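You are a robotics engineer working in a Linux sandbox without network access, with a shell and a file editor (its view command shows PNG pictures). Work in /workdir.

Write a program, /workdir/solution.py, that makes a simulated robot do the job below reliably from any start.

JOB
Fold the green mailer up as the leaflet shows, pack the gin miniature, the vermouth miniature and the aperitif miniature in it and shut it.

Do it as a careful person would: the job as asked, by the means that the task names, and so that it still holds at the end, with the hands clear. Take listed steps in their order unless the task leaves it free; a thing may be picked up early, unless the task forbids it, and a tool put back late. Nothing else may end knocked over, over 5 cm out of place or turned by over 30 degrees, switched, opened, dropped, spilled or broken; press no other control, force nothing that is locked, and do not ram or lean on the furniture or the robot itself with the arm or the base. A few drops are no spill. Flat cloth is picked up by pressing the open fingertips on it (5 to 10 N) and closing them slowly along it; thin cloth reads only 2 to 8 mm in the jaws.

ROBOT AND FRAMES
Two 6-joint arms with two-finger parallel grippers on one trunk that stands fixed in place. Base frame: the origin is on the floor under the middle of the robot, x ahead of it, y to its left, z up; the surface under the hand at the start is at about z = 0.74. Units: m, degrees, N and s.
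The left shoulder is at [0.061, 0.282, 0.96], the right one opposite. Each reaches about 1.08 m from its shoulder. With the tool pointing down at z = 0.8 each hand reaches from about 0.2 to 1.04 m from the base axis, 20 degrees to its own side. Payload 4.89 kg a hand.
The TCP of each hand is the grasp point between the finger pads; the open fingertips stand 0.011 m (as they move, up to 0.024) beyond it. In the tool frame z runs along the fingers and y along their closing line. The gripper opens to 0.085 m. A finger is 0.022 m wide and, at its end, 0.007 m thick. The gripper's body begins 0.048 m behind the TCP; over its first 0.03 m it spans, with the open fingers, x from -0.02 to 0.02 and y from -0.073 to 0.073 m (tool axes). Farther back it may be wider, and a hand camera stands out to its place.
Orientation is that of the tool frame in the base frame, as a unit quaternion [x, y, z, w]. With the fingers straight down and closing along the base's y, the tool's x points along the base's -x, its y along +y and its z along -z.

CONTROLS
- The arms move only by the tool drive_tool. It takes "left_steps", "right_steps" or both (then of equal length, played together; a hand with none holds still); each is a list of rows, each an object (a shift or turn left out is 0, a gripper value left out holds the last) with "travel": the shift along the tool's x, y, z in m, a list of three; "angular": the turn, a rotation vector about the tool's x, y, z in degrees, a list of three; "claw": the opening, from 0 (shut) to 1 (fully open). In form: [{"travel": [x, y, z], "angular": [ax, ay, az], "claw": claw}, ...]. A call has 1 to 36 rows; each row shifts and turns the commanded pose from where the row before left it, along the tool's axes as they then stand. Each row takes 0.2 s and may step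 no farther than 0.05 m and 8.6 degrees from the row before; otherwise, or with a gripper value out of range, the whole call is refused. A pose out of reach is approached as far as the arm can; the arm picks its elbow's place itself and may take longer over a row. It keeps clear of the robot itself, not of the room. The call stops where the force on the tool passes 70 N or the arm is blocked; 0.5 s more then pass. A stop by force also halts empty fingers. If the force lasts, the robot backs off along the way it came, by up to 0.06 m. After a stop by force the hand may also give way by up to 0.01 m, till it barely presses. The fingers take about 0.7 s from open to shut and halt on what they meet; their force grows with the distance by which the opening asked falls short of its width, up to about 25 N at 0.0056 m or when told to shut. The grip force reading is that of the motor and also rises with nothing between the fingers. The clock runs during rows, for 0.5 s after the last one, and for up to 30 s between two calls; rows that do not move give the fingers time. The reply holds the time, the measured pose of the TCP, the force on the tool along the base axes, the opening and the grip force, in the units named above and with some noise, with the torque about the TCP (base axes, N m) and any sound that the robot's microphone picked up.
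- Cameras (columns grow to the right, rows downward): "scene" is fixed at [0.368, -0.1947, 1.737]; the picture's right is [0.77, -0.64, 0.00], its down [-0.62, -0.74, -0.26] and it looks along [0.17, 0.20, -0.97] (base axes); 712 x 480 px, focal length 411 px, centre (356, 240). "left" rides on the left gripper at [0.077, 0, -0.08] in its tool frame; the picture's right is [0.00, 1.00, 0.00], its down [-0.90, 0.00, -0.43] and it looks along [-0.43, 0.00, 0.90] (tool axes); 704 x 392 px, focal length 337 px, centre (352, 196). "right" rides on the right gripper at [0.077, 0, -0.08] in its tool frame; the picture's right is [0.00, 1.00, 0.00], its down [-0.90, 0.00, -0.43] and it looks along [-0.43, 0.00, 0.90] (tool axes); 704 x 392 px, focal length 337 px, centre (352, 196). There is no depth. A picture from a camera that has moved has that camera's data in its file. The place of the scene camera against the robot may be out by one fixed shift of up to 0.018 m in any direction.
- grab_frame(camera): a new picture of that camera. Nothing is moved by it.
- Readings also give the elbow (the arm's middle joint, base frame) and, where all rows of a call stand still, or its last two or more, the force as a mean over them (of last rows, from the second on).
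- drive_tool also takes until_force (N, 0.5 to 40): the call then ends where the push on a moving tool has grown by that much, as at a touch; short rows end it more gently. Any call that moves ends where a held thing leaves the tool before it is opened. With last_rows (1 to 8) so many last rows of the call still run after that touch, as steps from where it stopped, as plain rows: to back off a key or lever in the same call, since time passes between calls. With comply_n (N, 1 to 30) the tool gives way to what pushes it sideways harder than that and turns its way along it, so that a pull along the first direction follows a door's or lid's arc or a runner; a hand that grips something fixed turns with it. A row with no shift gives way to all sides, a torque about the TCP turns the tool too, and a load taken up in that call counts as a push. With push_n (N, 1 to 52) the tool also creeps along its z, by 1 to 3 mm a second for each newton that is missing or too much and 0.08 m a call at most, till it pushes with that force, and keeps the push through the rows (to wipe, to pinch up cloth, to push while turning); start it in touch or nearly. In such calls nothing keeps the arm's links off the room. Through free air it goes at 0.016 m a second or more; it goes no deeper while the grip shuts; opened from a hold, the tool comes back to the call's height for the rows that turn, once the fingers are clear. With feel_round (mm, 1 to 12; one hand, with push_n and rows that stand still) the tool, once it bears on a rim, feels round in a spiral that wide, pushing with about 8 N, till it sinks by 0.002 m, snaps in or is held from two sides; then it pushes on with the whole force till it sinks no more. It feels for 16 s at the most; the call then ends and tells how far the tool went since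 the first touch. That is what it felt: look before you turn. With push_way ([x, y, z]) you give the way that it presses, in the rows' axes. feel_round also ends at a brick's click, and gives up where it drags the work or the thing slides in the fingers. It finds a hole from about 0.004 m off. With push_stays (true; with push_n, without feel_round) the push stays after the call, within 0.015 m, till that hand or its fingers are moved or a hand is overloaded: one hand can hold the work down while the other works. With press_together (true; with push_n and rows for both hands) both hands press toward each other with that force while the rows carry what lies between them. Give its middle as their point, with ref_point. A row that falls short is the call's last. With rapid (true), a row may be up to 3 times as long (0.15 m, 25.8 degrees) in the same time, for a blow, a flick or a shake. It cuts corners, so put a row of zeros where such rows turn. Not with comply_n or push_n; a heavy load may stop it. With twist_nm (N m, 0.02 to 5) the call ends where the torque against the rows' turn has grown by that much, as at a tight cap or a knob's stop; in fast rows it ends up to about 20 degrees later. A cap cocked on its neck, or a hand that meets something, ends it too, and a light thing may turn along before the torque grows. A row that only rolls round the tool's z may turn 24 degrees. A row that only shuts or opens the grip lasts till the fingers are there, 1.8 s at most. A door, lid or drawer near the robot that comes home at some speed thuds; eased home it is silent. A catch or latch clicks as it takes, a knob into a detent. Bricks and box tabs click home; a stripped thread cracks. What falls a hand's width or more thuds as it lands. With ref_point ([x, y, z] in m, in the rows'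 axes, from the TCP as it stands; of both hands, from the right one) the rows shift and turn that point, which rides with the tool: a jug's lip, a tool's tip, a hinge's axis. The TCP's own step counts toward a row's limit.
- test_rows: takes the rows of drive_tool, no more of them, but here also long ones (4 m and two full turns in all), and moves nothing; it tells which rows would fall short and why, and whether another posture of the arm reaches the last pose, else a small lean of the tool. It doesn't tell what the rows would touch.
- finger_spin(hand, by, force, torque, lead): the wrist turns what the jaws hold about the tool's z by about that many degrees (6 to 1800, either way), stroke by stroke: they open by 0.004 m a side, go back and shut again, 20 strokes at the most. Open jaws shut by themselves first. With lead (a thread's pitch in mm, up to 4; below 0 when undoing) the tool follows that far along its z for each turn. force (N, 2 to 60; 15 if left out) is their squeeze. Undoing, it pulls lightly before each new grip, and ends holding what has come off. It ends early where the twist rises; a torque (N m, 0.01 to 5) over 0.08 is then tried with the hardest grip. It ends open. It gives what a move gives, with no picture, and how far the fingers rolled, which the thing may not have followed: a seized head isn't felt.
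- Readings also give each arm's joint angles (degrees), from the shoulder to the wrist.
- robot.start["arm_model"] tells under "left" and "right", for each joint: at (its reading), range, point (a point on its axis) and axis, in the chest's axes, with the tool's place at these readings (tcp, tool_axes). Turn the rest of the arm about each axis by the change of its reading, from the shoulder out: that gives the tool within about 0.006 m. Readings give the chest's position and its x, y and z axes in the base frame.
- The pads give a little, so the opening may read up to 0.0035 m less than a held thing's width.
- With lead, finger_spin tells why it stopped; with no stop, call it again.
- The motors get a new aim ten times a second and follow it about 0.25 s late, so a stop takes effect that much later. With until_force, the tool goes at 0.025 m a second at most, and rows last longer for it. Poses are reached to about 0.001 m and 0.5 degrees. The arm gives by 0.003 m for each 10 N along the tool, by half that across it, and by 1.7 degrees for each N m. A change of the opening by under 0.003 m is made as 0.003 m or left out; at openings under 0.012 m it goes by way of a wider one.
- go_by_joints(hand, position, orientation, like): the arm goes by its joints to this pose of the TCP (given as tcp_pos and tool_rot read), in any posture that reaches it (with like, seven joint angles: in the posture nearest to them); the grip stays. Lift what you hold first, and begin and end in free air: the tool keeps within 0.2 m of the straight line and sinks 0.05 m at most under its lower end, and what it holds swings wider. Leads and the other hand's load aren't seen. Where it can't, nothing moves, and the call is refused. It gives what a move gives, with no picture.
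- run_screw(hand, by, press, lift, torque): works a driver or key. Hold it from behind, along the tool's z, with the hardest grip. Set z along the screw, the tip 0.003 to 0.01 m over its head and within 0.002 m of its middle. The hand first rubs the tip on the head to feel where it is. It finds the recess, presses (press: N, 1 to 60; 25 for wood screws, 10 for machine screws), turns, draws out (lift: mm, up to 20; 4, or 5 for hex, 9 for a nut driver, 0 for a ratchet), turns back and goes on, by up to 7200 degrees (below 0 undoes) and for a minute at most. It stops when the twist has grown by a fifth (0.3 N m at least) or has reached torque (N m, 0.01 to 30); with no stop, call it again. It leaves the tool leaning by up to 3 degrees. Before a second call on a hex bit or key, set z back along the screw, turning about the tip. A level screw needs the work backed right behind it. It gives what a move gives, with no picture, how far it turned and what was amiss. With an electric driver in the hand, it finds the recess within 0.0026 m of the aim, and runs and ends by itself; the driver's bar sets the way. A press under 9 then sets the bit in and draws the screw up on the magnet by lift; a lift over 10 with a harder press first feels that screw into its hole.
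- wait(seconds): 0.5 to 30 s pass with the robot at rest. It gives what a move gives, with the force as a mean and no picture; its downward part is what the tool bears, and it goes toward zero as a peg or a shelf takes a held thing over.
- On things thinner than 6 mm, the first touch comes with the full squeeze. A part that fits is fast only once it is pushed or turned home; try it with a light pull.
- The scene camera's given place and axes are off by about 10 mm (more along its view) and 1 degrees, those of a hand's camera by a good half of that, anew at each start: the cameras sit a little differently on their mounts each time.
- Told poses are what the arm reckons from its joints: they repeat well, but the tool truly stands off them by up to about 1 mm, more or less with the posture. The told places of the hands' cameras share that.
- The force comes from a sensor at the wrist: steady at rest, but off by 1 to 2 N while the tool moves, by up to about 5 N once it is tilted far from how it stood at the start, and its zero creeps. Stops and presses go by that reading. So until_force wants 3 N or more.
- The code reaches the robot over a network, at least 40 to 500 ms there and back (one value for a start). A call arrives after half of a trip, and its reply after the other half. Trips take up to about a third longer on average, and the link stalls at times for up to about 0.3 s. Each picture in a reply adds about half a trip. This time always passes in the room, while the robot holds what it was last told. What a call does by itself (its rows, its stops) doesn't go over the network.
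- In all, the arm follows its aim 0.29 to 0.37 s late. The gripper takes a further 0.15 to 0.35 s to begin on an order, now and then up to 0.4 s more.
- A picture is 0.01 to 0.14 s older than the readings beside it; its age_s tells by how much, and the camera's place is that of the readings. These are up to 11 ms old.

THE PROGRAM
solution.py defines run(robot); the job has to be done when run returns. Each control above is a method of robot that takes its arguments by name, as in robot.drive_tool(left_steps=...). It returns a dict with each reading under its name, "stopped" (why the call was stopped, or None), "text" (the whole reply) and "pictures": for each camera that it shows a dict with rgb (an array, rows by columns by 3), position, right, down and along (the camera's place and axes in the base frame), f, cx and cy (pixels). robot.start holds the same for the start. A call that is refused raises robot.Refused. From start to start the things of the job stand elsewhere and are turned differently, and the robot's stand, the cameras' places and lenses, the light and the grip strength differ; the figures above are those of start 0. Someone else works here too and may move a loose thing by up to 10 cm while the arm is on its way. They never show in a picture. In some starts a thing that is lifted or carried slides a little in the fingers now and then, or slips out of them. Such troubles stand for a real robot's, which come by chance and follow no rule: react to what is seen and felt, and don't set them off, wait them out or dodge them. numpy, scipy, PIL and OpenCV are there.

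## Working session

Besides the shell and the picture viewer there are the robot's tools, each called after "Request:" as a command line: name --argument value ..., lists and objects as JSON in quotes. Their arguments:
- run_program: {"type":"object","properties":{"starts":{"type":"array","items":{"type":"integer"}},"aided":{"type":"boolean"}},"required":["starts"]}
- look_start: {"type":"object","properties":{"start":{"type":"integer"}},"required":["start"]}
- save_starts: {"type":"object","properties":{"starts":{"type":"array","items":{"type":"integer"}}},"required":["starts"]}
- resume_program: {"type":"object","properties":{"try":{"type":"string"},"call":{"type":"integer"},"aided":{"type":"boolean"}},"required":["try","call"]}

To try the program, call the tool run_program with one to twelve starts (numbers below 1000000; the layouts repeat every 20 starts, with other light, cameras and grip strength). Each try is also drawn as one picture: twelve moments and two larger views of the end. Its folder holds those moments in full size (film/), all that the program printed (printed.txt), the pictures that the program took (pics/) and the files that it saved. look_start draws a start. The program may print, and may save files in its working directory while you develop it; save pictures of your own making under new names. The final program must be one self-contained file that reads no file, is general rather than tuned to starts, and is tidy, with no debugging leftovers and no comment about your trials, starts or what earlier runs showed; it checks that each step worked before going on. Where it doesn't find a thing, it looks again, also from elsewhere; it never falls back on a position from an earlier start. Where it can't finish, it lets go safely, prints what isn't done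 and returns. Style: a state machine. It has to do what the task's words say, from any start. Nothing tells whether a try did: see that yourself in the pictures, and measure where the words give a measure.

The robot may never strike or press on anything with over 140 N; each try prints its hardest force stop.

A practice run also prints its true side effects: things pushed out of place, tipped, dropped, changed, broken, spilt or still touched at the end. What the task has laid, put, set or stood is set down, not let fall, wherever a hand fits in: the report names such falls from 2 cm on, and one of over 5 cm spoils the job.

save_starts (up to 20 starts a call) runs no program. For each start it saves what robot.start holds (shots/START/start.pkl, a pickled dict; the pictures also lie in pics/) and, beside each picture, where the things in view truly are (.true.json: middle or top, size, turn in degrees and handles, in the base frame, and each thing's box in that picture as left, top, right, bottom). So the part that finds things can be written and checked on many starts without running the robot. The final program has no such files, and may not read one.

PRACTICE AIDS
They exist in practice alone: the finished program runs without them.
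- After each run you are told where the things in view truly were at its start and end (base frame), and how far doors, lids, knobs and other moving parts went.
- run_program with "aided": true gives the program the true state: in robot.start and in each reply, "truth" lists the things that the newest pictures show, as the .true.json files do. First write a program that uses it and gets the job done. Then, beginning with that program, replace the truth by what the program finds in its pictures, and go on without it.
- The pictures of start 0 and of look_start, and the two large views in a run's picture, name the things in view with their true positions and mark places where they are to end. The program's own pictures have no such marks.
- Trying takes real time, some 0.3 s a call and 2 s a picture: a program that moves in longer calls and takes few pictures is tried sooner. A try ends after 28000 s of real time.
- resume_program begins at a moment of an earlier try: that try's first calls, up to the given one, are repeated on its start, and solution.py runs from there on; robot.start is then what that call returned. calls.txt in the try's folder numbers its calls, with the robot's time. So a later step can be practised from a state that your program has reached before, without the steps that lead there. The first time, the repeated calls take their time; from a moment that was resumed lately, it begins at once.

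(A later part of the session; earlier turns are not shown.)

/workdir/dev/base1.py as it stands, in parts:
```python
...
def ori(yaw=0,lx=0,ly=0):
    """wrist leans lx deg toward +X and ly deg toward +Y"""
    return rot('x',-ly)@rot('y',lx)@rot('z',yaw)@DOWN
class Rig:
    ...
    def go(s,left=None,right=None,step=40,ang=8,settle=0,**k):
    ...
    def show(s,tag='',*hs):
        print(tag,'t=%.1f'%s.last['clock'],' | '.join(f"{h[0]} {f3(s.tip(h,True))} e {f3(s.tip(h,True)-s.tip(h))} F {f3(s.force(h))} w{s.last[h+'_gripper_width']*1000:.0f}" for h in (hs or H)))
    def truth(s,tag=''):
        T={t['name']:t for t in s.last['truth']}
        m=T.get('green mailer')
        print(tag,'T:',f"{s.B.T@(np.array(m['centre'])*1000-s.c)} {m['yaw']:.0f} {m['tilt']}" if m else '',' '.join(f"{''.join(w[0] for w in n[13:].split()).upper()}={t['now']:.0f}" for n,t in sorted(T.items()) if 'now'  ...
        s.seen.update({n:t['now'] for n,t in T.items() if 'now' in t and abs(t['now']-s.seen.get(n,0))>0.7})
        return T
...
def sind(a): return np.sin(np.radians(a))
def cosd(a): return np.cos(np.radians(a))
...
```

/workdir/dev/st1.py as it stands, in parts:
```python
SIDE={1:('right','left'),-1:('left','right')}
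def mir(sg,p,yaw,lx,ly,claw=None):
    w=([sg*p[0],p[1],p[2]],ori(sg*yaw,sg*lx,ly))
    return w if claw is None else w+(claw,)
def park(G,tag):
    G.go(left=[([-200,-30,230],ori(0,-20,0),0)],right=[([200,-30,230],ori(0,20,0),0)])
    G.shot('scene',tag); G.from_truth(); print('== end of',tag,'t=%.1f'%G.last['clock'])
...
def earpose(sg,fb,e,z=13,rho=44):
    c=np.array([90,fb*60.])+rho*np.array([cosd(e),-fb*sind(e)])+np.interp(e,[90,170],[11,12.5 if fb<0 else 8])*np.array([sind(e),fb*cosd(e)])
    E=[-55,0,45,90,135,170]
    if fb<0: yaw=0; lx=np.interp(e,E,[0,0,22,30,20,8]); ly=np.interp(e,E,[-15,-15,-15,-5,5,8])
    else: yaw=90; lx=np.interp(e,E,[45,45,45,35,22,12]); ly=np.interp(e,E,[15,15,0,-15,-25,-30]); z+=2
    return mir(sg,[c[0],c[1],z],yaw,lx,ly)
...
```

```bash
cd /workdir && cat dev/base1.py && cat dev/st1.py && cat dev/mk && cat dev/L
```

```text
import numpy as np, cv2, pickle
from scipy.spatial.transform import Rotation as Rot
np.set_printoptions(precision=1,suppress=True,linewidth=200)
H=('left','right')
_log=open('log.txt','w')
_print=print
def print(*a): _print(*a,file=_log,flush=True)
def f3(v): return ','.join('%.1f'%x for x in v)
def unit(v):
    v=np.asarray(v,float); return v/np.linalg.norm(v)
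def rot(ax,deg):
    v=np.zeros(3); v['xyz'.index(ax)]=np.radians(deg); return Rot.from_rotvec(v).as_matrix()
def tipext(claw):
    dy=claw*42.6-5.7
    return np.sqrt(57.5**2-dy**2)-44+11
DOWN=np.array([[0,-1,0],[-1,0,0],[0,0,-1.]])  # box frame: camera on -Y, tool y along -X
def ori(yaw=0,lx=0,ly=0):
    """wrist leans lx deg toward +X and ly deg toward +Y"""
    return rot('x',-ly)@rot('y',lx)@rot('z',yaw)@DOWN
class Rig:
    """mm; all poses in the box frame, of the fingertip middle"""
    def __init__(s,robot):
        s.r=robot; s.last=robot.start if 'left_tcp_pos' in robot.start else {**robot.start,**robot.wait(seconds=0.5)}; s.p={}; s.R={}; s.claw={}; s.n=0; s.seen={}
        for h in H: s.sync(h); s.claw[h]=float(np.clip(s.last[h+'_gripper_width']/0.085,0,1))
        s.B=np.eye(3); s.c=np.zeros(3)
    def sync(s,h):
        s.p[h]=np.array(s.last[h+'_tcp_pos'])*1000; s.R[h]=Rot.from_quat(s.last[h+'_tool_rot']).as_matrix()
    def setbox(s,x,y,yaw): s.c=np.array([x,y,740.]); s.B=rot('z',yaw)
    def tip(s,h,meas=False):
        if meas: p=np.array(s.last[h+'_tcp_pos'])*1000; R=Rot.from_quat(s.last[h+'_tool_rot']).as_matrix()
        else: p,R=s.p[h],s.R[h]
        return s.B.T@(p+R[:,2]*tipext(s.claw[h])-s.c)
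    def force(s,h): return s.B.T@np.array(s.last[h+'_wrist_force'])
    def go(s,left=None,right=None,step=40,ang=8,settle=0,**k):
        W={h:w for h,w in (('left',left),('right',right)) if w is not None}
        N=max(len(w) for w in W.values()); rows={h:[] for h in W}
        for i in range(N):
            seg={}; n=1
            for h,ws in W.items():
                w=ws[min(i,len(ws)-1)]
                cl=w[2] if len(w)>2 else s.claw[h]
                Q=s.R[h] if len(w)<2 or w[1] is None else s.B@w[1]
                q=s.c+s.B@np.array(w[0],float)-Q[:,2]*tipext(cl)
                rv=Rot.from_matrix(s.R[h].T@Q).as_rotvec()
                n=max(n,int(np.ceil(max(np.linalg.norm(q-s.p[h])/step,np.degrees(np.linalg.norm(rv))/ang)-1e-6)))
                seg[h]=(q-s.p[h],rv,cl)
            for h,(d,rv,cl) in seg.items():
                for j in range(n):
                    rows[h].append({'travel':(s.R[h].T@d/n/1000).tolist(),'angular':np.degrees(rv/n).tolist(),'claw':cl})
                    s.R[h]=s.R[h]@Rot.from_rotvec(rv/n).as_matrix()
                s.p[h]=s.p[h]+d; s.claw[h]=cl
        for h in W: rows[h]+=[{}]*settle
        n=len(next(iter(rows.values())))
        for i in range(0,n,36):
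            s.last=s.r.drive_tool(**{h+'_steps':v[i:i+36] for h,v in rows.items()},**k)
            if 'out of reach' in s.last['text']: print(s.last['text'][:300]); raise SystemExit
            if s.last['stopped']:
                print('  stopped:',s.last['stopped'])
                for h in H: s.sync(h)
                break
        for h in W:
            e=s.tip(h,True)-s.tip(h)
            if np.linalg.norm(e)>20: print('  OFF',h,e,s.last['text'].split('clock')[0])
        t=s.last['text']
        for l in t.split('\n'):
            if l and not l.startswith(('clock','left_','right_','chest','left joints','right joints','stops so far','stopped in')): print('   >',l)
        return s.last
    def show(s,tag='',*hs):
        print(tag,'t=%.1f'%s.last['clock'],' | '.join(f"{h[0]} {f3(s.tip(h,True))} e {f3(s.tip(h,True)-s.tip(h))} F {f3(s.force(h))} w{s.last[h+'_gripper_width']*1000:.0f}" for h in (hs or H)))
    def truth(s,tag=''):
        T={t['name']:t for t in s.last['truth']}
        m=T.get('green mailer')
        print(tag,'T:',f"{s.B.T@(np.array(m['centre'])*1000-s.c)} {m['yaw']:.0f} {m['tilt']}" if m else '',' '.join(f"{''.join(w[0] for w in n[13:].split()).upper()}={t['now']:.0f}" for n,t in sorted(T.items()) if 'now' in t and abs(t['now']-s.seen.get(n,0))>0.7))
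        s.seen.update({n:t['now'] for n,t in T.items() if 'now' in t and abs(t['now']-s.seen.get(n,0))>0.7})
        return T
    def shot(s,c,tag=''):
        s.last={**s.last,**s.r.grab_frame(camera=c)}; s.n+=1
        im=s.last['pictures'][c]['rgb'][:,:,::-1].copy(); cv2.putText(im,f'{s.n} {tag}',(5,20),0,0.6,(0,255,255),2)
        cv2.imwrite(f's{s.n:02d}.png',im)
        if 'truth' in s.last: s.truth(f'[{s.n} {tag}]')
    def from_truth(s):
        if not any(t['name']=='green mailer' for t in s.last.get('truth',[])): s.shot('scene')
        T={t['name']:t for t in s.last['truth']}; m=T['green mailer']
        s.setbox(m['centre'][0]*1000,m['centre'][1]*1000,m['yaw'])
def sind(a): return np.sin(np.radians(a))
def cosd(a): return np.cos(np.radians(a))
def push2d(th,lean,L=65,d=22,half=11):
    """tip middle (u,z) from the hinge; u points from the panel to the base; lean>0: wrist toward the base"""
    e=np.array([-cosd(th),sind(th)]); n=np.array([-sind(th),-cosd(th)])
    up=np.array([sind(lean),cosd(lean)]); fw=np.array([cosd(lean),-sind(lean)])
    if th<90+lean:
        E=L*e+1.5*n+[0,1.5]
        dd=min(d,(E[1]-1.5-max(0,-2*half*fw[1]*-1))/up[1]) if lean<0 else min(d,(E[1]-1.5)/up[1])
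        c=E-dd*up
    else: c=(L-d)*e+1.5*n+[0,1.5]
    return c-half*fw
SIDE={1:('right','left'),-1:('left','right')}
def mir(sg,p,yaw,lx,ly,claw=None):
    w=([sg*p[0],p[1],p[2]],ori(sg*yaw,sg*lx,ly))
    return w if claw is None else w+(claw,)
def park(G,tag):
    G.go(left=[([-200,-30,230],ori(0,-20,0),0)],right=[([200,-30,230],ori(0,20,0),0)])
    G.shot('scene',tag); G.from_truth(); print('== end of',tag,'t=%.1f'%G.last['clock'])
def front(G):
    OL=ori(0,-20,15); OR=ori(0,0,1); X=22
    G.go(left=[([X,80,100],OL,0),([X,80,15],OL)],right=[([X,-135,100],OR,0),([X,-145,10],OR)])
    G.go(left=[([X,77,-3],OL)],right=[([X,-145,0],OR)],settle=2,step=5)
    def arc(a,r0): return ([X,59-11-r0*cosd(a),r0*sind(a)],OR)
    r0=179
    G.go(right=[arc(0,r0)],settle=2,step=3)
    G.go(right=[arc(a,r0+a*0.06) for a in (3,8,14,20,27,37)],settle=2,step=8)
    G.go(right=[arc(25,r0),arc(20,r0),arc(15,r0+5),arc(15,r0+15)],settle=2,step=8)
    OU=ori(0,0,-35)
    G.go(right=[([X,-150,12],OU),([X,-112,12],OU)],step=10)
    OL=ori(-90,-30,0)
    G.go(left=[([X,80,30],None),([0,0,35],OL),([0,0,0],OL)],step=8,settle=2); G.shot('right'); G.from_truth()
    def P(th):
        lean=float(np.clip(th-115,-35,0)); u,z=push2d(th,lean,d=15); return ([X,-59+u,z],ori(0,0,lean))
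    G.go(right=[P(a) for a in range(30,101,10)],settle=2,step=10); G.show('front'); G.truth()
    G.go(right=[P(a) for a in (80,60,45)]+[([X+10,-135,80],None)],step=15); G.truth('   back')
    OR=ori(90,40,0)
    G.go(right=[([200,-50,150],ori(45,30,0)),([200,230,100],OR,0),([120,259,30],OR)])
    def P(th,r=203):
        k=np.interp(th,[10,40,90],[0,0.7,1])
        return ([76-12*k,59+r*cosd(th)+np.interp(th,[10,60,110],[0,10,14]),r*sind(th)-22-8*k],ori(90,40,0))
    G.go(right=[([110,259,14],OR),P(10)],step=10,settle=2); G.show(); G.truth()
    G.go(right=[P(a) for a in (15,20,30,40,50,60,70,80,92)],step=20,settle=2); G.show(); G.truth()
    G.go(right=[P(a) for a in (70,50,35)]+[([150,240,130],None)],step=25); G.truth()
    G.go(left=[([-20,-15,100],OL)])
    park(G,'front')
def back2(G):
    OL=ori(-90,-30,0); X=-20
    def P(th,L=239,d=25):
        u,z=push2d(th,0,L=L,d=d,half=8); return ([X,59-u,z+3],ori(90,20,0))
    G.go(left=[([-148,0,100],OL,0),([-148,0,20],OL)],right=[([200,200,260],ori(90,20,0)),([X,275,220],ori(90,20,0))])
    G.go(left=[([-148,0,-1],OL)],right=[([X,275,130],None)],step=12,settle=2); G.show(); G.truth()
    G.go(right=[P(a) for a in range(45,126,10)],step=25,settle=2); G.show(); G.truth()
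    G.go(right=[P(130,160),P(135,100),P(140,80)],step=15,settle=2); G.show(); G.truth()
    for a in (150,160,168): G.go(right=[P(a,80)],step=3,settle=2); G.show('back'); G.truth()
    G.go(right=[P(150,80),P(140,80),P(130,160),P(120),P(100),P(80),P(70),([150,160,280],ori(90,20,0))],step=25); G.shot('left'); G.from_truth()
    X=-25
    def P(th):
        lean=float(np.clip(th-95,-35,0)); u,z=push2d(th,lean,d=15); return ([X,-59+u,z+1],ori(0,8,lean))
    G.go(right=[([220,30,230],ori(45,20,0)),([100,-130,150],ori(0,8,-20)),([X,-140,70],ori(0,8,-35)),P(35)])
    G.go(right=[P(a) for a in range(50,141,10)],settle=2,step=10); G.show('front'); G.truth()
    for a in (155,168): G.go(right=[P(a)],settle=2,step=3); G.show('front'); G.truth()
    G.go(right=[P(a) for a in range(160,60,-20)]+[([X,-110,100],None)],step=15); G.truth('   back')
    G.go(left=[([-170,0,100],OL)])
    park(G,'back2')
def earpose(sg,fb,e,z=13,rho=44):
    c=np.array([90,fb*60.])+rho*np.array([cosd(e),-fb*sind(e)])+np.interp(e,[90,170],[11,12.5 if fb<0 else 8])*np.array([sind(e),fb*cosd(e)])
    E=[-55,0,45,90,135,170]
    if fb<0: yaw=0; lx=np.interp(e,E,[0,0,22,30,20,8]); ly=np.interp(e,E,[-15,-15,-15,-5,5,8])
    else: yaw=90; lx=np.interp(e,E,[45,45,45,35,22,12]); ly=np.interp(e,E,[15,15,0,-15,-25,-30]); z+=2
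    return mir(sg,[c[0],c[1],z],yaw,lx,ly)
def ears(G,sg):
    w,h=SIDE[sg]
    G.go(**{h:[mir(sg,[-50,-12,110],-90,-15,0,0),mir(sg,[-45,-8,15],-90,-15,0)]})
    G.go(**{h:[mir(sg,[-45,-8,-5],-90,-15,0)]},step=6)
    for fb in (-1,1):
        P=lambda e,z=13:earpose(sg,fb,e,z)
        s=P(-50)
        G.go(**{w:[mir(sg,[200,fb*60,130],0 if fb<0 else 90,25,0),([sg*190,fb*140,110],s[1]),([sg*125,fb*140,30],s[1]),([sg*112,fb*125,15],s[1])]})
        for es in (range(-45,91,15),(105,120,135,150,160,168)):
            G.go(**{w:[P(e) for e in es]},step=10,settle=2); G.show('ear',w); G.truth()
        G.go(**{w:[P(150),P(130,40),P(120,80),mir(sg,[150,-20,110],0 if fb<0 else 90,25,-10)]},step=15); G.truth()
    G.go(**{h:[mir(sg,[-60,-12,110],-90,-12,0,0)]})
    park(G,'ears%d'%sg)
def side_lift(G,sg):
    w,h=SIDE[sg]
    G.go(**{h:[mir(sg,[-50,-5,110],-90,-15,0,0),mir(sg,[-35,-5,15],-90,-15,0)],w:[mir(sg,[250,0,110],90,0,0,0),mir(sg,[250,0,12],90,0,0)]})
    G.go(**{h:[mir(sg,[-35,-5,-5],-90,-15,0)],w:[mir(sg,[250,0,-0.3],90,0,0)]},step=5,settle=2); G.show()
    def arc(a,r): return mir(sg,[93.4+11+r*cosd(a),0,-0.3+r*sind(a)],90,0,0)
    r0=130.5
    G.go(**{w:[arc(0,r0)]},step=3,settle=2); G.show('pre',w)
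    for a in (2,5,10): G.go(**{w:[arc(a,r0)]},step=3,settle=2); G.show('',w); G.truth()
    G.go(**{w:[arc(a,r0) for a in (14,20,27,35)]},step=8,settle=2); G.show('',w); G.truth()
    G.go(**{w:[arc(a,r0-3) for a in (45,55,62)]},step=8,settle=2); G.show('',w); G.truth()
    G.go(**{w:[arc(50,r0),arc(40,r0+5),arc(30,r0+25)]},step=15,settle=2); G.shot(w)
def side_roll(G,sg):
    w,h=SIDE[sg]
    def P(a):
        lean=np.interp(a,[30,90],[30,0]); E=np.array([93.4,1.5])+135*np.array([cosd(a),sind(a)])
        c=E-22*np.array([sind(lean),cosd(lean)])+20*np.array([cosd(lean),-sind(lean)])
        return mir(sg,[c[0],0,c[1]],0,lean,0,0)
    G.go(**{w:[mir(sg,[270,0,70],0,30,0),mir(sg,[250,0,30],0,30,0)]+[P(a) for a in range(25,96,10)]},step=12,settle=2); G.show('up',w); G.shot(h)
    T=np.array([90,66.5])
    def Q(al,op,r=50):
        c=T+r*np.array([cosd(al),sind(al)])+3*np.array([sind(al),-cosd(al)])
        return mir(sg,[c[0]+7+op/2,0,c[1]],0,0,0,op/85.2)
    G.go(**{w:[Q(105,0),Q(120,10),Q(135,30),Q(150,50)]},step=6,settle=2); G.show('150',w); G.truth()
    G.go(**{w:[Q(165,56),Q(180,56)]},step=6,settle=2); G.show('180',w); G.shot(h)
    def S(al,r=48):
        c=T+r*np.array([cosd(al),sind(al)])+4.8*np.array([sind(al),-cosd(al)]); op=96-c[0]
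        return mir(sg,[96-op/2,0,c[1]],0,0,0,op/85.2)
    for als in ((190,200),(210,220),(230,240),(250,260)):
        G.go(**{w:[S(a) for a in als]},step=4,settle=3); G.show(str(als[-1]),w); G.truth()
    G.shot(h)
    G.go(**{w:[mir(sg,[90,0,20],0,0,0,0)]},step=2,settle=5); G.show('pinch',w); G.truth()
    G.go(**{w:[mir(sg,[90,0,20],0,0,0,0.4)]},step=2,settle=5); G.show('open',w); G.truth()
    G.go(**{w:[mir(sg,[90,0,110],0,0,0,0.4)],h:[mir(sg,[-50,-5,110],-90,-15,0,0)]})
    park(G,'side')
def selfie(G):
    G.setbox(550,0,-90); out=[]
    G.go(right=[([100,-60,360],ori(90,58,-30),0)])
    for yaw in (0,-90,90):
        G.go(left=[([-110,20,150],ori(yaw,0,0),0)],settle=2); G.shot('right')
        out.append((G.last['pictures']['right'],G.last['left_tcp_pos'],G.last['left_tool_rot']))
    pickle.dump(out,open('selfie.pkl','wb'))
#!/bin/bash
# usage: dev/mk 'body of run'
cd /workdir; cat dev/base1.py dev/st1.py > solution.py
echo "def run(robot):" >> solution.py; echo "    G=Rig(robot)" >> solution.py; echo "    $1" >> solution.py
python3 -m py_compile solution.py
#!/bin/bash
cut -c1-200 $(ls -d /workdir/runs/*|tail -1)/log.txt
```

```bash
cd /workdir && cat dev/model.py && cat dev/dry.py && cat /tmp/h.py && cat dev/mont.py && ls runs | tail -5 && ls start0/pics
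```

```text
"""offline models: card, gripper, arm.  mm."""
import numpy as np, cv2
from scipy.spatial.transform import Rotation as Rot
def rect(x0,x1,y0,y1): return [(x0,y0),(x1,y0),(x1,y1),(x0,y1)]
PAN={'B':(None,None,None,rect(-93.4,93.4,-59,59)),
 'FW':('B',(0,-59),(0,-1),rect(-90,90,-124,-59)),
 'BW':('B',(0,59),(0,1),rect(-90,90,59,124)),
 'L':('BW',(0,124),(0,1),rect(-82,82,124,238.7)),
 'TF':('L',(0,238.7),(0,1),[(-76.5,238.7),(76.5,238.7),(76.5,278),(70.6,292),(56.5,298),(-56.5,298),(-70.6,292),(-76.5,278)])}
for n,s in (('R',1),('L',-1)):
    m=lambda P:[(s*x,y) for x,y in P]
    ear=[(90,62),(141,62.5),(144.5,66.5),(144.5,107),(120,120),(90,122)]
    PAN[n+'FE']=('FW',(s*90,0),(s,0),m([(x,-y) for x,y in ear]))
    PAN[n+'BE']=('BW',(s*90,0),(s,0),m(ear))
    PAN[n+'OW']=('B',(s*93.4,0),(s,0),m(rect(93.4,158.4,-60.5,60.5)))
    PAN[n+'WT']=(n+'OW',(s*158.4,0),(s,0),m(rect(158.4,165,-57,57)))
    PAN[n+'IW']=(n+'WT',(s*165,0),(s,0),m([(165,-56.5),(228.5,-54),(228.5,54),(165,56.5)]))
    PAN[n+'LW']=('L',(s*82,0),(s,0),m([(82,127),(102,132),(117,144),(130,160),(137,175),(137,214),(125,230),(82,233)]))
def frames(A):
    F={}
    for n,(par,p,d,_) in PAN.items():
        if par is None: F[n]=(np.eye(3),np.array([0,0,1.5])); continue
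        R0,t0=F[par]; p=np.array([*p,0.]); R=Rot.from_rotvec(np.cross([*d,0.],[0,0,1.])*np.radians(A.get(n,0))).as_matrix()
        F[n]=(R0@R,t0+R0@(p-R@p))
    return F
def polydist(P,q):
    P=np.array(P,float); a=P; b=np.roll(P,-1,0); e=b-a
    w=q[:,None]-a; t=np.clip((w*e).sum(2)/(e*e).sum(1),0,1)
    d=np.linalg.norm(w-t[...,None]*e,axis=2).min(1)
    c=e[:,0]*w[...,1]-e[:,1]*w[...,0]
    return np.where((c>=0).all(1)|(c<=0).all(1),0,d)
def prism(P,x0,x1,h):
    P=np.array(P,float); out=[]
    xs=np.linspace(x0,x1,int((x1-x0)/h)+2)
    for a,b in zip(P,np.roll(P,-1,0)):
        for t in np.linspace(0,1,int(np.linalg.norm(b-a)/h)+2): out+=[(x,*(a+t*(b-a))) for x in xs]
    g=np.array([(y,z) for y in np.arange(P[:,0].min(),P[:,0].max(),h) for z in np.arange(P[:,1].min(),P[:,1].max(),h)])
    if len(g):
        g=g[polydist(P,g)==0]; out+=[(x,*v) for v in g for x in (x0,x1)]
    return np.array(out)
def bar(a,b,r):
    a=np.array(a,float); b=np.array(b,float); e=(b-a)/np.linalg.norm(b-a)*r; n=np.array([-e[1],e[0]])
    return [a-e,a-.7*e+.7*n,a+n,b+n,b+.7*e+.7*n,b+e,b+.7*e-.7*n,b-n,a-n,a-.7*e-.7*n]
_g={}
def grip(claw):
    """points in the tool frame with origin at the fingertip middle -> dict part: points"""
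    k=round(claw,2)
    if k in _g: return _g[k]
    w=claw*42.7; J=np.array([w+7.5,-44.5]); S=np.array([13.2,J[1]-np.sqrt(57.5**2-(J[0]-13.2)**2)])
    a=np.arctan2(37,44)-np.arctan2(J[0]-S[0],J[1]-S[1]); D=S+[17.4,-6]; K=D+[31.5*np.cos(a)+3.7*np.sin(a),31.5*np.sin(a)-3.7*np.cos(a)]
    C=J+[18,-6.5]
    one={'pad':prism(rect(w,w+7.3,-37.5,0),-11,11,2),'fol':prism([(w+6,-7),(w+13.5,-8),(w+30.5,-48),(w+28,-56),(w+2,-48)],-12.5,12.5,2.5),
         'link':np.vstack([prism(bar(S,J,6),-19.5,19.5,3),prism(bar(C,K,6),-7,7,3),prism(bar(K,D,7),-11,11,4)])}
    out={n:np.vstack([p,p*[1,-1,1]]) for n,p in one.items()}
    z0=S[1]+8; th=np.linspace(0,2*np.pi,60)
    out['body']=np.vstack([prism(rect(-38,38,z0-20,z0),-22,22,4)]+[np.c_[r*np.cos(th),r*1.05*np.sin(th),np.full(60,z)] for z,r in [(z0-5,30)]+[(z,38) for z in np.arange(z0-15,-230,-4)]])
    from_tcp=np.sqrt(57.5**2-(claw*42.6-5.7)**2)-33
    c=prism(rect(-21,21,-28,2),-16,16,4)@Rot.from_euler('y',-25.5,degrees=True).as_matrix().T+[77,0,-80-from_tcp]
    out['cam']=np.vstack([c,prism(rect(-12,12,-125-from_tcp,-110-from_tcp),35,80,4)])
    out['knob']=prism(rect(-25,25,-111-from_tcp,-69-from_tcp),-66,-30,4)
    _g[k]=out; return out
def clear(A,p,R,claw=0,lim=8):
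    F=frames(A); res={}
    for part,P in grip(claw).items():
        W=P@R.T+p
        if W[:,2].min()<lim: res['table']=min(res.get('table',(99,'')),(round(W[:,2].min(),1),part))
        for n,(Rn,t) in F.items():
            q=(W-t)@Rn; q=q[abs(q[:,2])<lim+1.5]
            if not len(q): continue
            d=polydist(PAN[n][3],q[:,:2]); z=abs(q[:,2])-1.5
            d=np.where(d>0,np.hypot(d,np.maximum(z,0)),z).min()
            if d<lim: res[n]=min(res.get(n,(99,'')),(round(d,1),part))
    return ' '.join(f'{n}:{v[0]}{v[1][0]}' for n,v in res.items())
def ik(hand,tcp,R):
    """base frame mm -> joints, capsules; None if out of reach"""
    M=np.diag([1,1 if hand=='right' else -1,1.]); p=M@tcp; zt=M@R[:,2]; xt=M@R[:,0]
    B=np.array([60,-420,960.]); W=p-242*zt-B
    q1=np.arctan2(W[1],W[0])-np.arcsin(134/np.hypot(*W[:2])); u=np.array([np.cos(q1),np.sin(q1),0]); v=np.array([-u[1],u[0],0]); z=np.array([0,0,1.])
    n=np.cross(v,zt); n/=np.linalg.norm(n); W2=W+100*n; a,h=W2@u,W2[2]; r=np.hypot(a,h)
    if r>816: return None
    q4=np.arccos((r*r-425**2-392**2)/(2*425*392)); q2=np.arctan2(a,h)-np.arctan2(392*np.sin(q4),425+392*np.cos(q4))
    q5=q2+q4+np.arctan2(-n[2],-n@u); q6=np.arccos(zt@v); q7=np.arctan2(np.cross(n,xt)@zt,n@xt)
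    E=425*(np.sin(q2)*u+np.cos(q2)*z)
    caps=[(138*v,E+138*v,58),(E+190*v,E-30*v,60),(E+7*v,W2-127*v,45),(W2-160*v,W2,42),(W2+30*n,W,42),(W-30*zt,W+165*zt,42)]
    caps=[(M@(x+B),M@(y+B),rr) for x,y,rr in caps]
    return np.degrees([q1,q2,q4,q5,q6,q7]),caps,r
def capdist(A,B):
    t=np.linspace(0,1,12)[:,None]; best=(1e9,)
    for i,(a,b,r) in enumerate(A):
        P=a+t*(b-a)
        for j,(c,d,s) in enumerate(B):
            e=d-c; k=np.clip((P-c)@e/(e@e),0,1)[:,None]
            best=min(best,(np.linalg.norm(P-c-k*e,axis=1).min()-r-s,i,j))
    return best
def draw(items,fn='v/a.png',sc=1.3):
    """items: list of (A,[(p,R,claw)..]); each drawn from the front, the side and above"""
    rows=[]
    for A,Gs in items:
        F=frames(A); row=[]
        for ax,org in (((0,2),(.5,.93)),((1,2),(.5,.93)),((0,1),(.5,.55))):
            im=np.full((340,460,3),255,np.uint8); f=lambda P:np.c_[460*org[0]+P[:,ax[0]]*sc*.8,340*org[1]-P[:,ax[1]]*sc*.8].astype(int)
            for p,R,c in Gs:
                for part,P in grip(c).items():
                    q=f(P@R.T+p); q=q[(q[:,0]>=0)&(q[:,0]<460)&(q[:,1]>=0)&(q[:,1]<340)]; im[q[:,1],q[:,0]]=(0,0,255) if part=='pad' else (140,140,140)
            for n,(Rn,t) in F.items(): cv2.polylines(im,[f(np.c_[PAN[n][3],np.zeros(len(PAN[n][3]))]@Rn.T+t)],True,(0,130,0),1,cv2.LINE_AA)
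            row.append(im)
        rows.append(np.hstack(row))
    cv2.imwrite(fn,np.vstack(rows))
from scipy.spatial import cKDTree
_c={}
def cloud(claw,sub=4):
    k=(round(claw,2),sub)
    if k not in _c:
        P=np.vstack(list(grip(claw).values())); _,i=np.unique(np.round(P/sub),axis=0,return_index=True); _c[k]=P[i]
    return _c[k]
def cl(F,p,R,claw=0,ignore=(),lim=25,skip=0):
    """least distance to the card (skip: mm of fingertip left out)"""
    P=cloud(claw); W=P[P[:,2]<=-skip]@R.T+p; best=(lim,'')
    for n,(Rn,t) in F.items():
        if n in ignore: continue
        q=(W-t)@Rn; Q=np.array(PAN[n][3]); q=q[(abs(q[:,2])<best[0]+1.5)&(q[:,:2]>Q.min(0)-best[0]).all(1)&(q[:,:2]<Q.max(0)+best[0]).all(1)]
        if not len(q): continue
        d=polydist(Q,q[:,:2]); z=abs(q[:,2])-1.5
        best=min(best,(round(float(np.where(d>0,np.hypot(d,np.maximum(z,0)),z).min()),1),n))
    return best
def tree(poses): return cKDTree(np.vstack([cloud(w[2] if len(w)>2 else 0,6)@w[1].T+w[0] for w in poses]))
def gg(T,p,R,claw=0): return round(float(min(40,T.query(cloud(claw,6)@R.T+p,distance_upper_bound=40)[0].min())),1)
"""dry run of solution.py on a perfect robot: reach and arm/arm distance"""
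import sys,pickle,numpy as np
sys.path.insert(0,'/workdir/dev'); from model import *
from scipy.spatial import cKDTree
class Fake:
    class Refused(Exception): pass
    def __init__(s,x=551,y=15,yaw=-80):
        s.start=pickle.load(open('/workdir/shots/9/start.pkl','rb')); s.st=dict(s.start); s.n=0; s.t=0; s.claw={'left':1,'right':1}
        s.start['truth']=s.st['truth']=[{'name':'green mailer','centre':[x/1e3,y/1e3,.741],'yaw':yaw,'tilt':0}]
    def drive_tool(s,left_steps=None,right_steps=None,**k):
        s.n+=1; S={'left':left_steps,'right':right_steps}; N=len(left_steps or right_steps); worst=(1e9,); gg=(99,); msg=set(); s.t+=N*.2+.8
        for i in range(N):
            C={}; P={}
            for h,rows in S.items():
                p=np.array(s.st[h+'_tcp_pos']); R=Rot.from_quat(s.st[h+'_tool_rot'])
                if rows:
                    r=rows[i]; p=p+R.apply(r.get('travel',[0,0,0])); R=R*Rot.from_rotvec(r.get('angular',[0,0,0]),degrees=True)
                    s.st[h+'_tcp_pos']=p; s.st[h+'_tool_rot']=R.as_quat()
                if rows: s.claw[h]=r.get('claw',s.claw[h])
                c=s.claw[h]; P[h]=(p*1000+R.as_matrix()[:,2]*(np.sqrt(57.5**2-(c*42.6-5.7)**2)-33),R,c)
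                a=ik(h,p*1000,R.as_matrix())
                if a is None or a[2]>808: msg.add(h+' reach'); continue
                q=a[0]; C[h]=a[1]
                if abs(q[5])>165 or not 20<q[4]<160 or q[2]>160 or q[3]<-60: msg.add(h+' joint %s'%(np.round(q,-1),))
            if len(C)==2: worst=min(worst,capdist(C['left'],C['right'])+(i,))
            if np.linalg.norm(P['left'][0]-P['right'][0])<300:
                Q={h:{n:R.apply(v[::5])+p for n,v in grip(c).items()} for h,(p,R,c) in P.items()}
                T=cKDTree(np.vstack(list(Q['right'].values()))); names=sum([[n]*len(v) for n,v in Q['right'].items()],[])
                for n,v in Q['left'].items():
                    d,j=T.query(v,distance_upper_bound=20); m=d.argmin()
                    if d[m]<20: gg=min(gg,(round(d[m]),n,names[j[m]],i))
        if worst[0]<25 or msg or gg[0]<20: print('call',s.n,'arms %.0f links %d,%d row %d'%worst if len(worst)>1 else '',list(msg)[:3],gg)
        s.st['clock']=s.t
        return dict(s.st)
    def grab_frame(s,camera): s.n+=1; return {'pictures':s.start['pictures'],'truth':s.st['truth']}
    def wait(s,seconds): s.n+=1; return dict(s.st)
if __name__=='__main__':
    import os; os.makedirs('/tmp/dry',exist_ok=True); os.chdir('/tmp/dry'); sys.path.insert(0,'/workdir'); import solution
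    F=Fake(*map(float,sys.argv[1:])); solution.run(F); print('calls',F.n,'time %.0f'%F.t)
import sys,os; sys.path.insert(0,'/workdir/dev'); sys.path.insert(0,'/workdir'); os.chdir('/tmp/dry')
from model import *
from solution import *
import builtins; print=builtins.print
import sys,glob,cv2,numpy as np,os
d=sys.argv[1] if len(sys.argv)>1 and sys.argv[1]!='-' else sorted(glob.glob('/workdir/runs/*'))[-1]
fs=sorted(glob.glob(d+'/s[0-9]*.png'))
if len(sys.argv)>2: fs=[d+'/s%02d.png'%int(k) for k in sys.argv[2].split(',')]
ims=[]
for f in fs:
    im=cv2.imread(f)
    if im.shape[0]>400: im=im[44:436,4:708]
    ims.append(cv2.resize(im,(704,392)))
nc=2 if len(ims)<=6 else 3
if nc==3: ims=[cv2.resize(i,(528,294),interpolation=cv2.INTER_AREA) for i in ims]
while len(ims)%nc: ims.append(np.zeros_like(ims[0]))
cv2.imwrite('/workdir/v/a.jpg',np.vstack([np.hstack(ims[k:k+nc]) for k in range(0,len(ims),nc)]),[1,90])
print(d,len(fs))
019_start9
020_start9
021_start9
022_start9
023_start9
000_left.json
000_left.png
000_right.json
000_right.png
000_scene.json
000_scene.png
```

View /workdir/start0/pics/000_scene.png

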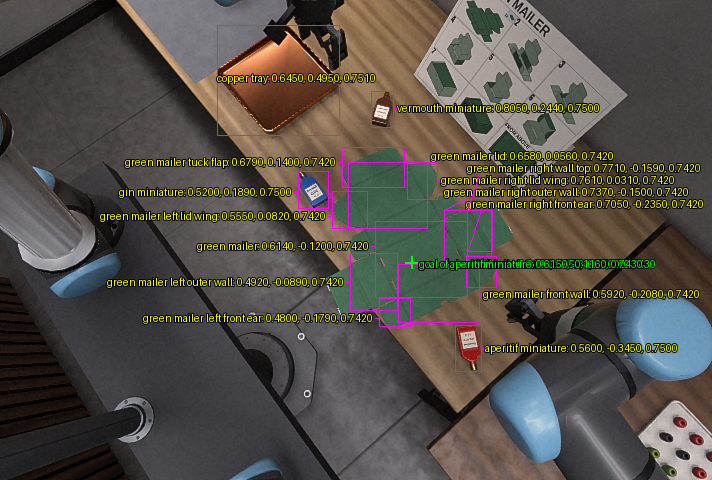

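```bash
cd /workdir && ls runs/023_start9 && cat runs/023_start9/log.txt | cut -c1-200; cat shots/9/pics/000_scene.true.json | head -c 3500; ls v
```

```text
calls.txt
film
film.png
log.txt
pics
printed.txt
s01.png
s02.png
s03.png
selfie.pkl
solution.py
[1 ] T: [-15.   1.   1.] -80 0 
[2 ] T: [-15.   1.   1.] -80 0 
[3 ] T: [-15.   1.   1.] -80 0 
{"time_s": 0.0, "things": [{"name": "green mailer", "centre": [0.551, 0.015, 0.741], "size": [0.186, 0.118, 0.003], "yaw": -80.0, "tilt": 0, "foot_top_z": [0.74, 0.743], "box": [316, 268, 424, 335]}, {"name": "gin miniature", "centre": [0.777, 0.257, 0.75], "size": [0.044, 0.097, 0.02], "yaw": 93.0, "tilt": 0, "foot_top_z": [0.74, 0.76], "box": [253, 142, 282, 190]}, {"name": "green mailer inside", "top": [0.555, 0.016, 0.743], "size": [0.142, 0.091], "yaw": -80.0}, {"name": "vermouth miniature", "centre": [0.693, 0.346, 0.75], "size": [0.044, 0.097, 0.02], "yaw": -60.0, "tilt": 0, "foot_top_z": [0.74, 0.76], "box": [196, 174, 229, 224]}, {"name": "aperitif miniature", "centre": [0.698, -0.203, 0.75], "size": [0.044, 0.097, 0.02], "yaw": -96.0, "tilt": 0, "foot_top_z": [0.74, 0.76], "box": [485, 217, 516, 270]}, {"name": "green mailer right inner wall", "centre": [0.584, -0.179, 0.741], "handles": [[0.588, -0.203, 0.741]], "moves": "turns", "axis": [-0.99, -0.17, 0.0], "pivot": [0.579, -0.147, 0.741], "now": 0.0, "shut_open": [90.0, 0.0], "box": [462, 270, 504, 333]}, {"name": "green mailer right wall top", "centre": [0.578, -0.144, 0.741], "moves": "turns", "axis": [-0.99, -0.17, 0.0], "pivot": [0.578, -0.141, 0.741], "now": 0.0, "shut_open": [90.0, 0.0], "box": [458, 270, 466, 333]}, {"name": "green mailer right back ear", "centre": [0.659, -0.084, 0.741], "handles": [[0.659, -0.105, 0.741]], "moves": "turns", "axis": [-0.99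, -0.17, 0.0], "pivot": [0.657, -0.058, 0.741], "now": 0.0, "shut_open": [90.0, 0.0], "box": [419, 236, 450, 268]}, {"name": "green mailer right outer wall", "centre": [0.572, -0.109, 0.741], "moves": "turns", "axis": [-0.99, -0.17, 0.0], "pivot": [0.567, -0.077, 0.741], "now": -0.0, "shut_open": [90.0, 0.0], "box": [422, 268, 463, 336]}, {"name": "green mailer right lid wing", "centre": [0.748, -0.059, 0.741], "handles": [[0.764, -0.08, 0.741]], "moves": "turns", "axis": [-0.99, -0.17, 0.0], "pivot": [0.742, -0.035, 0.741], "now": 0.0, "shut_open": [90.0, 0.0], "box": [413, 183, 443, 234]}, {"name": "green mailer left inner wall", "centre": [0.517, 0.21, 0.741], "handles": [[0.513, 0.233, 0.741]], "moves": "turns", "axis": [0.99, 0.17, 0.0], "pivot": [0.523, 0.178, 0.741], "now": 0.0, "shut_open": [90.0, 0.0], "box": [237, 270, 278, 332]}, {"name": "green mailer right front ear", "centre": [0.482, -0.115, 0.741], "handles": [[0.489, -0.134, 0.741]], "moves": "turns", "axis": [-0.99, -0.17, 0.0], "pivot": [0.475, -0.089, 0.741], "now": -0.0, "shut_open": [90.0, 0.0], "box": [422, 336, 456, 372]}, {"name": "green mailer left wall top", "centre": [0.523, 0.175, 0.741], "moves": "turns", "axis": [0.99, 0.17, 0.0], "pivot": [0.524, 0.171, 0.741], "now": 0.0, "shut_open": [90.0, 0.0], "box": [274, 270, 282, 332]}, {"name": "green mailer left back ear", "centre": [0.62, 0.145, 0.741], "handles": [[0.613, 0.165, 0.741]], "moves": "turns", "axis": [0.99, 0.17, 0.0], "pivot": [0.626, 0.119, 0.741], "now": 0.0, "shut_open": [90.0, 0.0], "box": [290, 236, 321, 267]}, {"name": "green mailer left outer wall", "centre": [0.529, 0.139, 0.741], "moves": "turns", "axis": [0.99, 0.17, 0.0], "pivot": [0.535, 0.107, 0.741], "now": -0.0, "shut_open": [90.0, 0.0], "box": [277, 267, 318, 335]},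 {"name": "green mailer back wall", "centre": [0.641, 0.031, 0.741], "moves": "turns", "axis": [0.17, -0.99, 0.0], "pivot": [0.609, 0.025, 0.741], "now": -0.0, "shut_open": [90.0, 0.0], "box": [319, 235, 420, 269]}]}a.jpg
a.png
b.png
c.png
sc0.jpg
sc12.jpg
sc18.jpg
sc6.jpg
top.jpg
```

```bash
cd /workdir && python3 - <<'E'
s=open('dev/st1.py').read()
a=s.index('def earpose'); b=s.index('def side_lift')
new='''def earpose(sg,fb,e,z=13,rho=44):
    E=[-55,0,45,90,135,170]
    if fb<0: yaw=0; lx=np.interp(e,E,[0,0,22,30,20,8]); ly=np.interp(e,E,[-15,-15,-15,-5,5,8])
    else: yaw=np.interp(e,E,[90,90,90,60,60,60]); lx=np.interp(e,E,[45,45,45,32,32,10]); ly=np.interp(e,E,[15,15,0,-18,-22,-30]); z+=2
    R=ori(yaw,lx,ly); n=np.array([sind(e),fb*cosd(e),0])
    sup=11*abs(n@R[:,0])+7.3*abs(n@R[:,1])+1.5
    c=np.array([90,fb*59.,0])+rho*np.array([cosd(e),-fb*sind(e),0])+sup*n
    return mir(sg,[c[0],c[1],z],yaw,lx,ly)
def ears(G,sg):
    w,h=SIDE[sg]
    G.go(**{h:[mir(sg,[-50,-12,110],-90,-15,0,0),mir(sg,[-45,-8,15],-90,-15,0)]})
    G.go(**{h:[mir(sg,[-45,-8,-5],-90,-15,0)]},step=6)
    for fb in (1,-1):
        P=lambda e,z=13:earpose(sg,fb,e,z)
        s=P(-50)
        G.go(**{w:[mir(sg,[200,fb*60,130],0 if fb<0 else 90,25,0),([sg*190,fb*140,110],s[1]),([sg*125,fb*140,30],s[1]),([sg*112,fb*125,15],s[1])]})
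        for es in (range(-45,91,15),(105,120,135,150),(160,166)):
            G.go(**{w:[P(e) for e in es]},step=10,settle=2); G.show('ear',w); G.truth()
        G.go(**{w:[P(150),P(130,40),P(120,80),mir(sg,[150,-20,110],0 if fb<0 else 90,25,-10)]},step=15); G.truth()
    G.go(**{h:[mir(sg,[-60,-12,110],-90,-12,0,0)]})
    park(G,'ears%d'%sg)
'''
open('dev/st1.py','w').write(s[:a]+new+s[b:])
E
dev/mk 'G.from_truth(); front(G); back2(G); ears(G,1); ears(G,-1)'; mkdir -p /tmp/dry; python3 dev/dry.py 551 15 -80
```

```text
call 9 arms 44 links 5,5 row 12 [] (9, 'knob', 'knob', 12)
call 10 arms 54 links 5,5 row 0 [] (19, 'knob', 'knob', 0)
call 40 arms 60 links 5,5 row 1 [] (11, 'knob', 'knob', 1)
call 45 arms 56 links 5,5 row 1 [] (10, 'knob', 'link', 1)
call 55 arms 60 links 5,5 row 1 [] (11, 'knob', 'knob', 1)
call 60 arms 56 links 5,5 row 1 [] (10, 'link', 'knob', 1)
calls 64 time 192
```

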